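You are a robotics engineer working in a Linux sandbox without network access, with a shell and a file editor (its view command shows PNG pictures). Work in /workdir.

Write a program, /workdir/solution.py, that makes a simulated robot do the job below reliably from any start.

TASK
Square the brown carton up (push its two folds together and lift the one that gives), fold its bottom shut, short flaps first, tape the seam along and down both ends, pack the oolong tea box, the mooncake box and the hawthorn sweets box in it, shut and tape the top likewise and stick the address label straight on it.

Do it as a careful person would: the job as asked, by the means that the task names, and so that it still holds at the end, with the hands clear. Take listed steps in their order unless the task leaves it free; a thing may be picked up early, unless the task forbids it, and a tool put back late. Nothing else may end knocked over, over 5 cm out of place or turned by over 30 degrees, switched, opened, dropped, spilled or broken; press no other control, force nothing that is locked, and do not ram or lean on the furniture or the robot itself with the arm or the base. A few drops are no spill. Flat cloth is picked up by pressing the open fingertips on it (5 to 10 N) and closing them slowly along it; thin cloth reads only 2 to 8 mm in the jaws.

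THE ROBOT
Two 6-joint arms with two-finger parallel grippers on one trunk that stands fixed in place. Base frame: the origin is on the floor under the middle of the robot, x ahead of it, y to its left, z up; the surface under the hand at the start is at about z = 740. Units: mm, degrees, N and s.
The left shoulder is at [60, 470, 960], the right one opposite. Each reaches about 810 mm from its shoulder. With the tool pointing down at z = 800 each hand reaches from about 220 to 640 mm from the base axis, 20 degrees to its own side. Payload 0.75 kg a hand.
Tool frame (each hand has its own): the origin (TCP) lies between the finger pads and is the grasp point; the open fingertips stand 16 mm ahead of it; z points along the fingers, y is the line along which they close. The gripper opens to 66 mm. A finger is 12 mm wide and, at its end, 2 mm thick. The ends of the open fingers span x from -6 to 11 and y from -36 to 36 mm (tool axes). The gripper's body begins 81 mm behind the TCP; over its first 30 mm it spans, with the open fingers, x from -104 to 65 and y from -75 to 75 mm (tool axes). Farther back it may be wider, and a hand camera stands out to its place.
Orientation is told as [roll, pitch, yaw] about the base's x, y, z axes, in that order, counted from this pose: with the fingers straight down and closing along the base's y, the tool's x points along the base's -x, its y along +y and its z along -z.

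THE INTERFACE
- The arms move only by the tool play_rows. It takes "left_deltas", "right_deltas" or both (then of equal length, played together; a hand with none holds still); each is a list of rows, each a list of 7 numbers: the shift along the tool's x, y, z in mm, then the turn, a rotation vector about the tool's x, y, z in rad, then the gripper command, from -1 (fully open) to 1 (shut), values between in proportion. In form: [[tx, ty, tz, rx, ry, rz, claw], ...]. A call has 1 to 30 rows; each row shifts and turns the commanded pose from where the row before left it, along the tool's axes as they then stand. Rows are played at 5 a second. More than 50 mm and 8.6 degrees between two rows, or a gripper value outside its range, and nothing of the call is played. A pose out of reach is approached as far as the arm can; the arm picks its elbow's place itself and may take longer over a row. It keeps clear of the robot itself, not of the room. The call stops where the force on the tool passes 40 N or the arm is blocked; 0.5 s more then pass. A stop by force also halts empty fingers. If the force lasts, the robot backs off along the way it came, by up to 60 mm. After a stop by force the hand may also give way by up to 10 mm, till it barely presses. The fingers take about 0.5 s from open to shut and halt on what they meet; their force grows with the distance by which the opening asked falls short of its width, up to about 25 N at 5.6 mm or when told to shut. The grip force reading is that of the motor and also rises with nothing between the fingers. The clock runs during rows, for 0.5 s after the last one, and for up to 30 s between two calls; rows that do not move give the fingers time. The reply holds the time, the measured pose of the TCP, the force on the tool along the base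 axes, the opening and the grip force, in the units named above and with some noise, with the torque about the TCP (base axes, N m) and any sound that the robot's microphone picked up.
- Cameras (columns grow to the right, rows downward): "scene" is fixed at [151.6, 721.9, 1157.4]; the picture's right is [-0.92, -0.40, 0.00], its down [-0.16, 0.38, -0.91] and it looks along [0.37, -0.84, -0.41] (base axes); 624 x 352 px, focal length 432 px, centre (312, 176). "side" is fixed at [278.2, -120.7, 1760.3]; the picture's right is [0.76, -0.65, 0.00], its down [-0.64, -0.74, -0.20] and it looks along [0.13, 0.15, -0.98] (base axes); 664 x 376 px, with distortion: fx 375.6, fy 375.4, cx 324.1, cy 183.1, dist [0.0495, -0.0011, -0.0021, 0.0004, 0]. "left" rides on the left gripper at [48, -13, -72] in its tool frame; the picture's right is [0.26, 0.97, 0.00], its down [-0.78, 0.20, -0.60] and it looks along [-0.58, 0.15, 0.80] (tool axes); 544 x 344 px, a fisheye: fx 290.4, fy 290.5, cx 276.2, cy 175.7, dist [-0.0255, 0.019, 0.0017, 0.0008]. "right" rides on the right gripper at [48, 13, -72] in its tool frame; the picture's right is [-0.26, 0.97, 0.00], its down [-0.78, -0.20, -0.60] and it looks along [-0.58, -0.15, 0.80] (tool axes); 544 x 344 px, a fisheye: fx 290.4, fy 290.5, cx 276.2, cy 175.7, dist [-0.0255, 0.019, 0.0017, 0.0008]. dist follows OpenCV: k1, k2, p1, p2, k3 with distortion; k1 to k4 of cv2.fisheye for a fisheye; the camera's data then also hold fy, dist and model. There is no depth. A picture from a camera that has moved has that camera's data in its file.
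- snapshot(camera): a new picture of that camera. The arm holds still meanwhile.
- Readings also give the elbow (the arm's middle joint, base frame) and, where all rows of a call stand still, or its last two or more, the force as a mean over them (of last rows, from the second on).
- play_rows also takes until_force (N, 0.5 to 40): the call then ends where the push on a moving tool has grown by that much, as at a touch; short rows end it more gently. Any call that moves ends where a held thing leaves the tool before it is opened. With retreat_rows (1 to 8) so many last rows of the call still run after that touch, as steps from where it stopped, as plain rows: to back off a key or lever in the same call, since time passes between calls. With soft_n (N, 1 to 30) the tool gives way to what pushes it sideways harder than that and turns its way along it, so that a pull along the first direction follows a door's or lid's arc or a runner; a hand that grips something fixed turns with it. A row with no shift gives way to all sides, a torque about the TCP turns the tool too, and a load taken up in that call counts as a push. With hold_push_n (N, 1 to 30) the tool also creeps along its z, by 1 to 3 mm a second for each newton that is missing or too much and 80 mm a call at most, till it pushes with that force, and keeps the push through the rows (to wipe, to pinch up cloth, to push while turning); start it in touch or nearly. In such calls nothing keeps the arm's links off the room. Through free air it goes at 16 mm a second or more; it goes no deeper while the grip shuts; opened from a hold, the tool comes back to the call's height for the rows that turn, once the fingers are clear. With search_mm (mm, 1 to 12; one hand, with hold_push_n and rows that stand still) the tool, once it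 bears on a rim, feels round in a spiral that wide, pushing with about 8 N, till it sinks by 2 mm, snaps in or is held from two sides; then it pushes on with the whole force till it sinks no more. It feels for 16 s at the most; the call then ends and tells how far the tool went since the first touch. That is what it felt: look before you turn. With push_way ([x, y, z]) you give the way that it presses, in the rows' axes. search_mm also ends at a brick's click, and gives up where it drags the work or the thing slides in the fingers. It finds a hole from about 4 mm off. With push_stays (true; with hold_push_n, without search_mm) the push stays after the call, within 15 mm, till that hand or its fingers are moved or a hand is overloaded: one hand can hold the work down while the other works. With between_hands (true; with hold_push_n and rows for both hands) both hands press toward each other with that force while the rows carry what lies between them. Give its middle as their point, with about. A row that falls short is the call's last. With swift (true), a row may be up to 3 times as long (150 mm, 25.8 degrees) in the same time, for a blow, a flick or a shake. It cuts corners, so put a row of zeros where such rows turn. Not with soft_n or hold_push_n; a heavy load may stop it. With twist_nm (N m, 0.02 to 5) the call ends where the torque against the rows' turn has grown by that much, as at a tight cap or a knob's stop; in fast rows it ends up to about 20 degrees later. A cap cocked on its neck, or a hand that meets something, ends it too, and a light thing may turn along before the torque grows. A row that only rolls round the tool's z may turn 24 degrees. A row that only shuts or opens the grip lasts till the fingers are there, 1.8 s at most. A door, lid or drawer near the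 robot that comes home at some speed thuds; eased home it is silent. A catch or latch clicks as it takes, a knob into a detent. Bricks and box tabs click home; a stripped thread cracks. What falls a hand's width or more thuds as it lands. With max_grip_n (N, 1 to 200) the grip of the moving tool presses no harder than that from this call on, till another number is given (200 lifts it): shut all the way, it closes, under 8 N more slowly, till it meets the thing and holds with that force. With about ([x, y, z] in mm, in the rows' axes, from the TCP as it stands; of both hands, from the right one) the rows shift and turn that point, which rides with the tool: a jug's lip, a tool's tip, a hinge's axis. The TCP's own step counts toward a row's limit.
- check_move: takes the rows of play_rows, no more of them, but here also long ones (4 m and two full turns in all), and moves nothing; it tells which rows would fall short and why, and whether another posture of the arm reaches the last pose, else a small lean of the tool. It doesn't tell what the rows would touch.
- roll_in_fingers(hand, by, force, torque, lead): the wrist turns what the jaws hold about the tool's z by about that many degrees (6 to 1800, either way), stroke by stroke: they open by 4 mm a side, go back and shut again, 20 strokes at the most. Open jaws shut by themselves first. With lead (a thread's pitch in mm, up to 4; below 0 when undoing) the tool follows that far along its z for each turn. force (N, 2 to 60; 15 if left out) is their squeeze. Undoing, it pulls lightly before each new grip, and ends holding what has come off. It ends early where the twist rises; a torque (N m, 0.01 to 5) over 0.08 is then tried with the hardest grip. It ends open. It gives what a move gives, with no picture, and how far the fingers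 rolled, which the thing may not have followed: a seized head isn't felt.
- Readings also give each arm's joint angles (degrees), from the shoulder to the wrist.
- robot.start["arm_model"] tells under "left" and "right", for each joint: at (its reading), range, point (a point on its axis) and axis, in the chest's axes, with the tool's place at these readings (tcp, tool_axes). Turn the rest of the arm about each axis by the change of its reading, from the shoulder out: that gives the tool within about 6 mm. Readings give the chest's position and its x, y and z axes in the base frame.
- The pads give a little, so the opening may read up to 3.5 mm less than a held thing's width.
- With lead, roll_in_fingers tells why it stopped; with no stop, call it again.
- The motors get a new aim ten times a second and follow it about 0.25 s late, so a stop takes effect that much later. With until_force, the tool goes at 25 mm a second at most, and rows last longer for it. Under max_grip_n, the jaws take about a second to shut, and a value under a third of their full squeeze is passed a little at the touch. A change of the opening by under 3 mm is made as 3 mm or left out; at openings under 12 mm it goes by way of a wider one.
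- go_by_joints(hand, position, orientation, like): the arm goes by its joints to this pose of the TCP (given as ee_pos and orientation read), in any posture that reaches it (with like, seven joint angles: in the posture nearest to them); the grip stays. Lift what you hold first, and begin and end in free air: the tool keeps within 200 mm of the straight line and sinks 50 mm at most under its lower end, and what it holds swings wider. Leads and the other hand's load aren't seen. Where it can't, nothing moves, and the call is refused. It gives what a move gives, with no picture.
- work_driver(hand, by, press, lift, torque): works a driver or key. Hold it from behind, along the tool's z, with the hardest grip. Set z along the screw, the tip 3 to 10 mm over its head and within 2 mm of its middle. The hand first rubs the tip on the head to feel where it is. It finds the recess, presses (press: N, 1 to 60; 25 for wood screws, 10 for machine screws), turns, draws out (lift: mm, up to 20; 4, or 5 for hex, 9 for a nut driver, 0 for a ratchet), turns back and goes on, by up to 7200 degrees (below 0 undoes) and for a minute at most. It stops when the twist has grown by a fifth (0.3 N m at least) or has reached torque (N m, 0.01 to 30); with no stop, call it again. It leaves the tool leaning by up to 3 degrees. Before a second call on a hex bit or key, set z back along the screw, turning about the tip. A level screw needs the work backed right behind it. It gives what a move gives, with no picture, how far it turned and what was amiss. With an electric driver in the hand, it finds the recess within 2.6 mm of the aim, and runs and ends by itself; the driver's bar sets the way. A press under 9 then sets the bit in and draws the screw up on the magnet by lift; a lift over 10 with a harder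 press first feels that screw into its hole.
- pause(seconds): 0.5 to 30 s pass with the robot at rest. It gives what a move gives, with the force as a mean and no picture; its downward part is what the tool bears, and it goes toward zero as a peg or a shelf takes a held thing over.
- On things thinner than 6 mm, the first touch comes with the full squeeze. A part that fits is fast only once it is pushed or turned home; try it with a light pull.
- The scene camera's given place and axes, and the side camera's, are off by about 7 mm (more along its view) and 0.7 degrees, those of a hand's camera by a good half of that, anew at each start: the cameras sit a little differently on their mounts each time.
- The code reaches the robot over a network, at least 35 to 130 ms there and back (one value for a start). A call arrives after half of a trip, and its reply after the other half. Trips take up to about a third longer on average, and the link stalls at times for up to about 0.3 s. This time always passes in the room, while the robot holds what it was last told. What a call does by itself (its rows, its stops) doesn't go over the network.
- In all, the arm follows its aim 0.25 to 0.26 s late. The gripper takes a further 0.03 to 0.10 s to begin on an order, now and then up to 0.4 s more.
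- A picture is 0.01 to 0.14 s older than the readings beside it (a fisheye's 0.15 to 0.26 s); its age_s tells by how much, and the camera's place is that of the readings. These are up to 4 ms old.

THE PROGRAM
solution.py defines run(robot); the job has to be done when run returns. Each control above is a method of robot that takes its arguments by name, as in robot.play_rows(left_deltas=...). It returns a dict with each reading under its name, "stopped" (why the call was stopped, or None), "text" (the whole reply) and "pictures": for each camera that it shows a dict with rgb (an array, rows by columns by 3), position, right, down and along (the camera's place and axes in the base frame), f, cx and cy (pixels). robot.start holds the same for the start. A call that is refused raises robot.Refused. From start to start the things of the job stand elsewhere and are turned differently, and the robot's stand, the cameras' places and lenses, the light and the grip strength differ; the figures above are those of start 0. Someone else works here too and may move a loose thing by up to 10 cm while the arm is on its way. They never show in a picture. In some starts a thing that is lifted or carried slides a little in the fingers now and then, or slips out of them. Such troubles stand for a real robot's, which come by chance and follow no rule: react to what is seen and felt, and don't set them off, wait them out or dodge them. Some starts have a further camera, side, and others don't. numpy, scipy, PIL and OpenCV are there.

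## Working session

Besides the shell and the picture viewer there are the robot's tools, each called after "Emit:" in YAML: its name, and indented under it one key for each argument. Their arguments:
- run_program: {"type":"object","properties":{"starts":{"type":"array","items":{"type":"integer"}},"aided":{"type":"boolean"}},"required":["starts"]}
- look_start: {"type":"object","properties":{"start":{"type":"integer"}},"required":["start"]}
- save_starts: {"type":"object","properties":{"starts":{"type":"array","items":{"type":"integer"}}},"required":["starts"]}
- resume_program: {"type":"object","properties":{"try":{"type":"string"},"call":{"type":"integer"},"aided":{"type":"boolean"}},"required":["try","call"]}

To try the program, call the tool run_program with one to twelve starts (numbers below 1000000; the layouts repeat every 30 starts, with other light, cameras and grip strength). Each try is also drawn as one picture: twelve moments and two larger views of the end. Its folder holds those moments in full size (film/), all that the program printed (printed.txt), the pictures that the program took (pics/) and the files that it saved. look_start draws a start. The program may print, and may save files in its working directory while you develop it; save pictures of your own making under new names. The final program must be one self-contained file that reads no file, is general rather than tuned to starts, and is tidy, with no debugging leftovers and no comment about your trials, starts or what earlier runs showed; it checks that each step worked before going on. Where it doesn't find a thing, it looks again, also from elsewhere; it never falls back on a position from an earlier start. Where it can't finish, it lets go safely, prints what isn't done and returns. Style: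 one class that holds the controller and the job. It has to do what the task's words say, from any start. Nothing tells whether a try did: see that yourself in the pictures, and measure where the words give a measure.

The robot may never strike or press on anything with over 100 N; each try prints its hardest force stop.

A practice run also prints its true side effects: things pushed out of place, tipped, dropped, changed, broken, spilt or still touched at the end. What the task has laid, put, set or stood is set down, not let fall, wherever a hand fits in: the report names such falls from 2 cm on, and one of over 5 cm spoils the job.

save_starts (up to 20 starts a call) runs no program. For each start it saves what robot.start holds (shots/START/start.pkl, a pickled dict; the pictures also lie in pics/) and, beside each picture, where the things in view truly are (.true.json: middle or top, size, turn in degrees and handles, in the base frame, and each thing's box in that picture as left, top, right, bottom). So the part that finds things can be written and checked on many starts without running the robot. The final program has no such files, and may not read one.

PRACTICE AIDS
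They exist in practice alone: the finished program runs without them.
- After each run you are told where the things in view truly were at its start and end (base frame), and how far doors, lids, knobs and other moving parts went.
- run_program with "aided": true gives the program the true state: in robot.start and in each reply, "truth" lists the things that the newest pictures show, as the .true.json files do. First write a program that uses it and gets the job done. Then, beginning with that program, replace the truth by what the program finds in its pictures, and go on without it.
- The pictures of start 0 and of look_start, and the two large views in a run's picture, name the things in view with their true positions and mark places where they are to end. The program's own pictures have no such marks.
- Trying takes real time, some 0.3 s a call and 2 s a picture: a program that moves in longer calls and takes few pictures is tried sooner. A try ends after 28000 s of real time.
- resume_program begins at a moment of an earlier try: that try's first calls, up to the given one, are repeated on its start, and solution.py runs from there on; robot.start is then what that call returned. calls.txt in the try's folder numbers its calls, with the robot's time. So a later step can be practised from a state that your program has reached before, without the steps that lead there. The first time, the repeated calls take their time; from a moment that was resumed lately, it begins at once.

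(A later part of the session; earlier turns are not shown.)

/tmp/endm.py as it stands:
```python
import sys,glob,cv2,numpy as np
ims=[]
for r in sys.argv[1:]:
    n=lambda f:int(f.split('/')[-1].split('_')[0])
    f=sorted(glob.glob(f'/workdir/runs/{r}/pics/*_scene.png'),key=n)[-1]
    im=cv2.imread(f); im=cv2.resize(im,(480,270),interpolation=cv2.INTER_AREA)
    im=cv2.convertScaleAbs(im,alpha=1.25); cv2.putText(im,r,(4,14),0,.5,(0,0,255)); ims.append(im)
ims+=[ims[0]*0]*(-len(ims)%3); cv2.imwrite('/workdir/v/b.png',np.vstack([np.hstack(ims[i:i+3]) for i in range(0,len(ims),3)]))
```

```bash
cd /workdir; cmp solution.py dev/job.py && echo same; timeout 40 python3 /tmp/endm.py 127_start{107,90,92,94,96,98,102,103,109}; ls -la v/b.png
```

```text
same
-rw-r--r-- 1 agent agent 1673845 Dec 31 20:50 v/b.png
```

View /workdir/v/b.png

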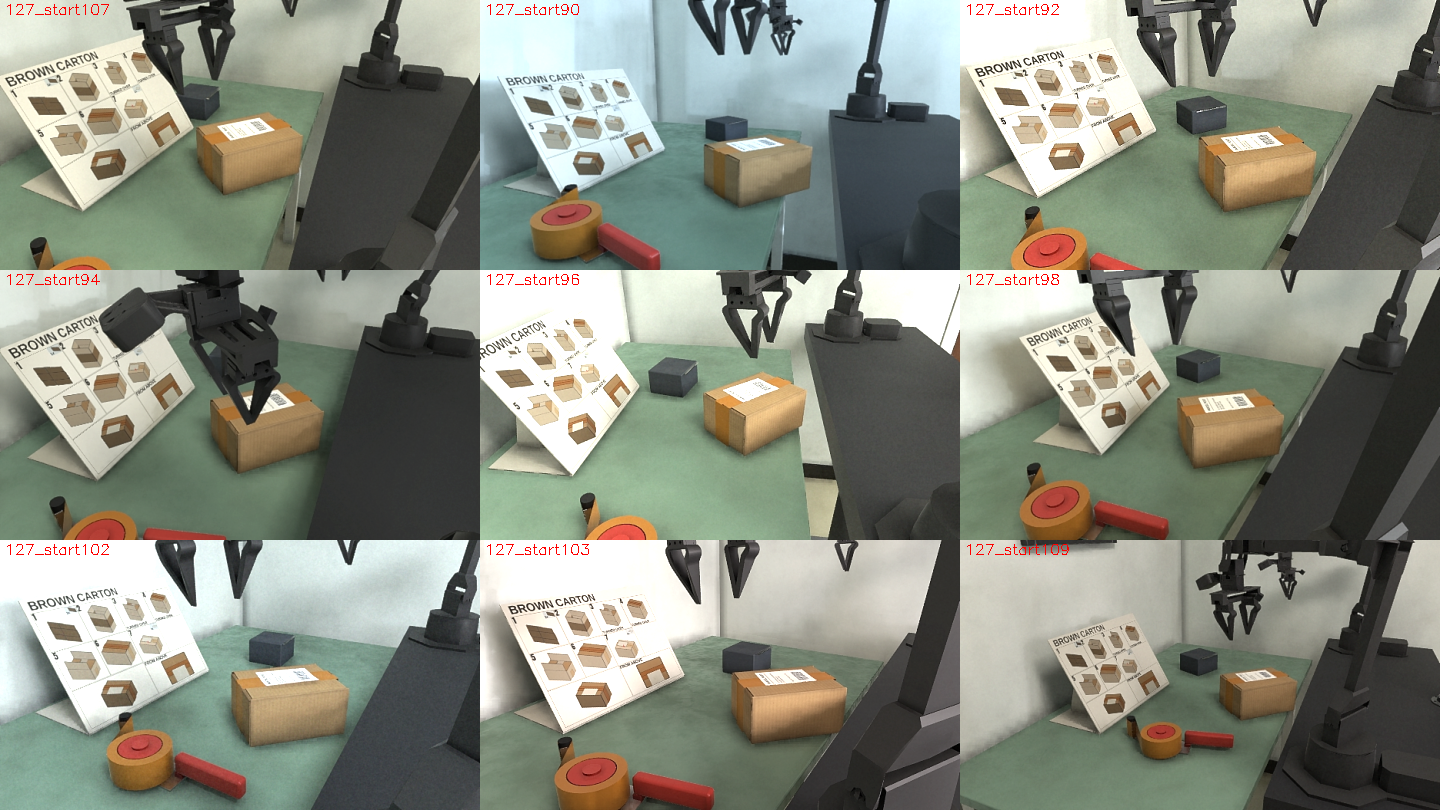

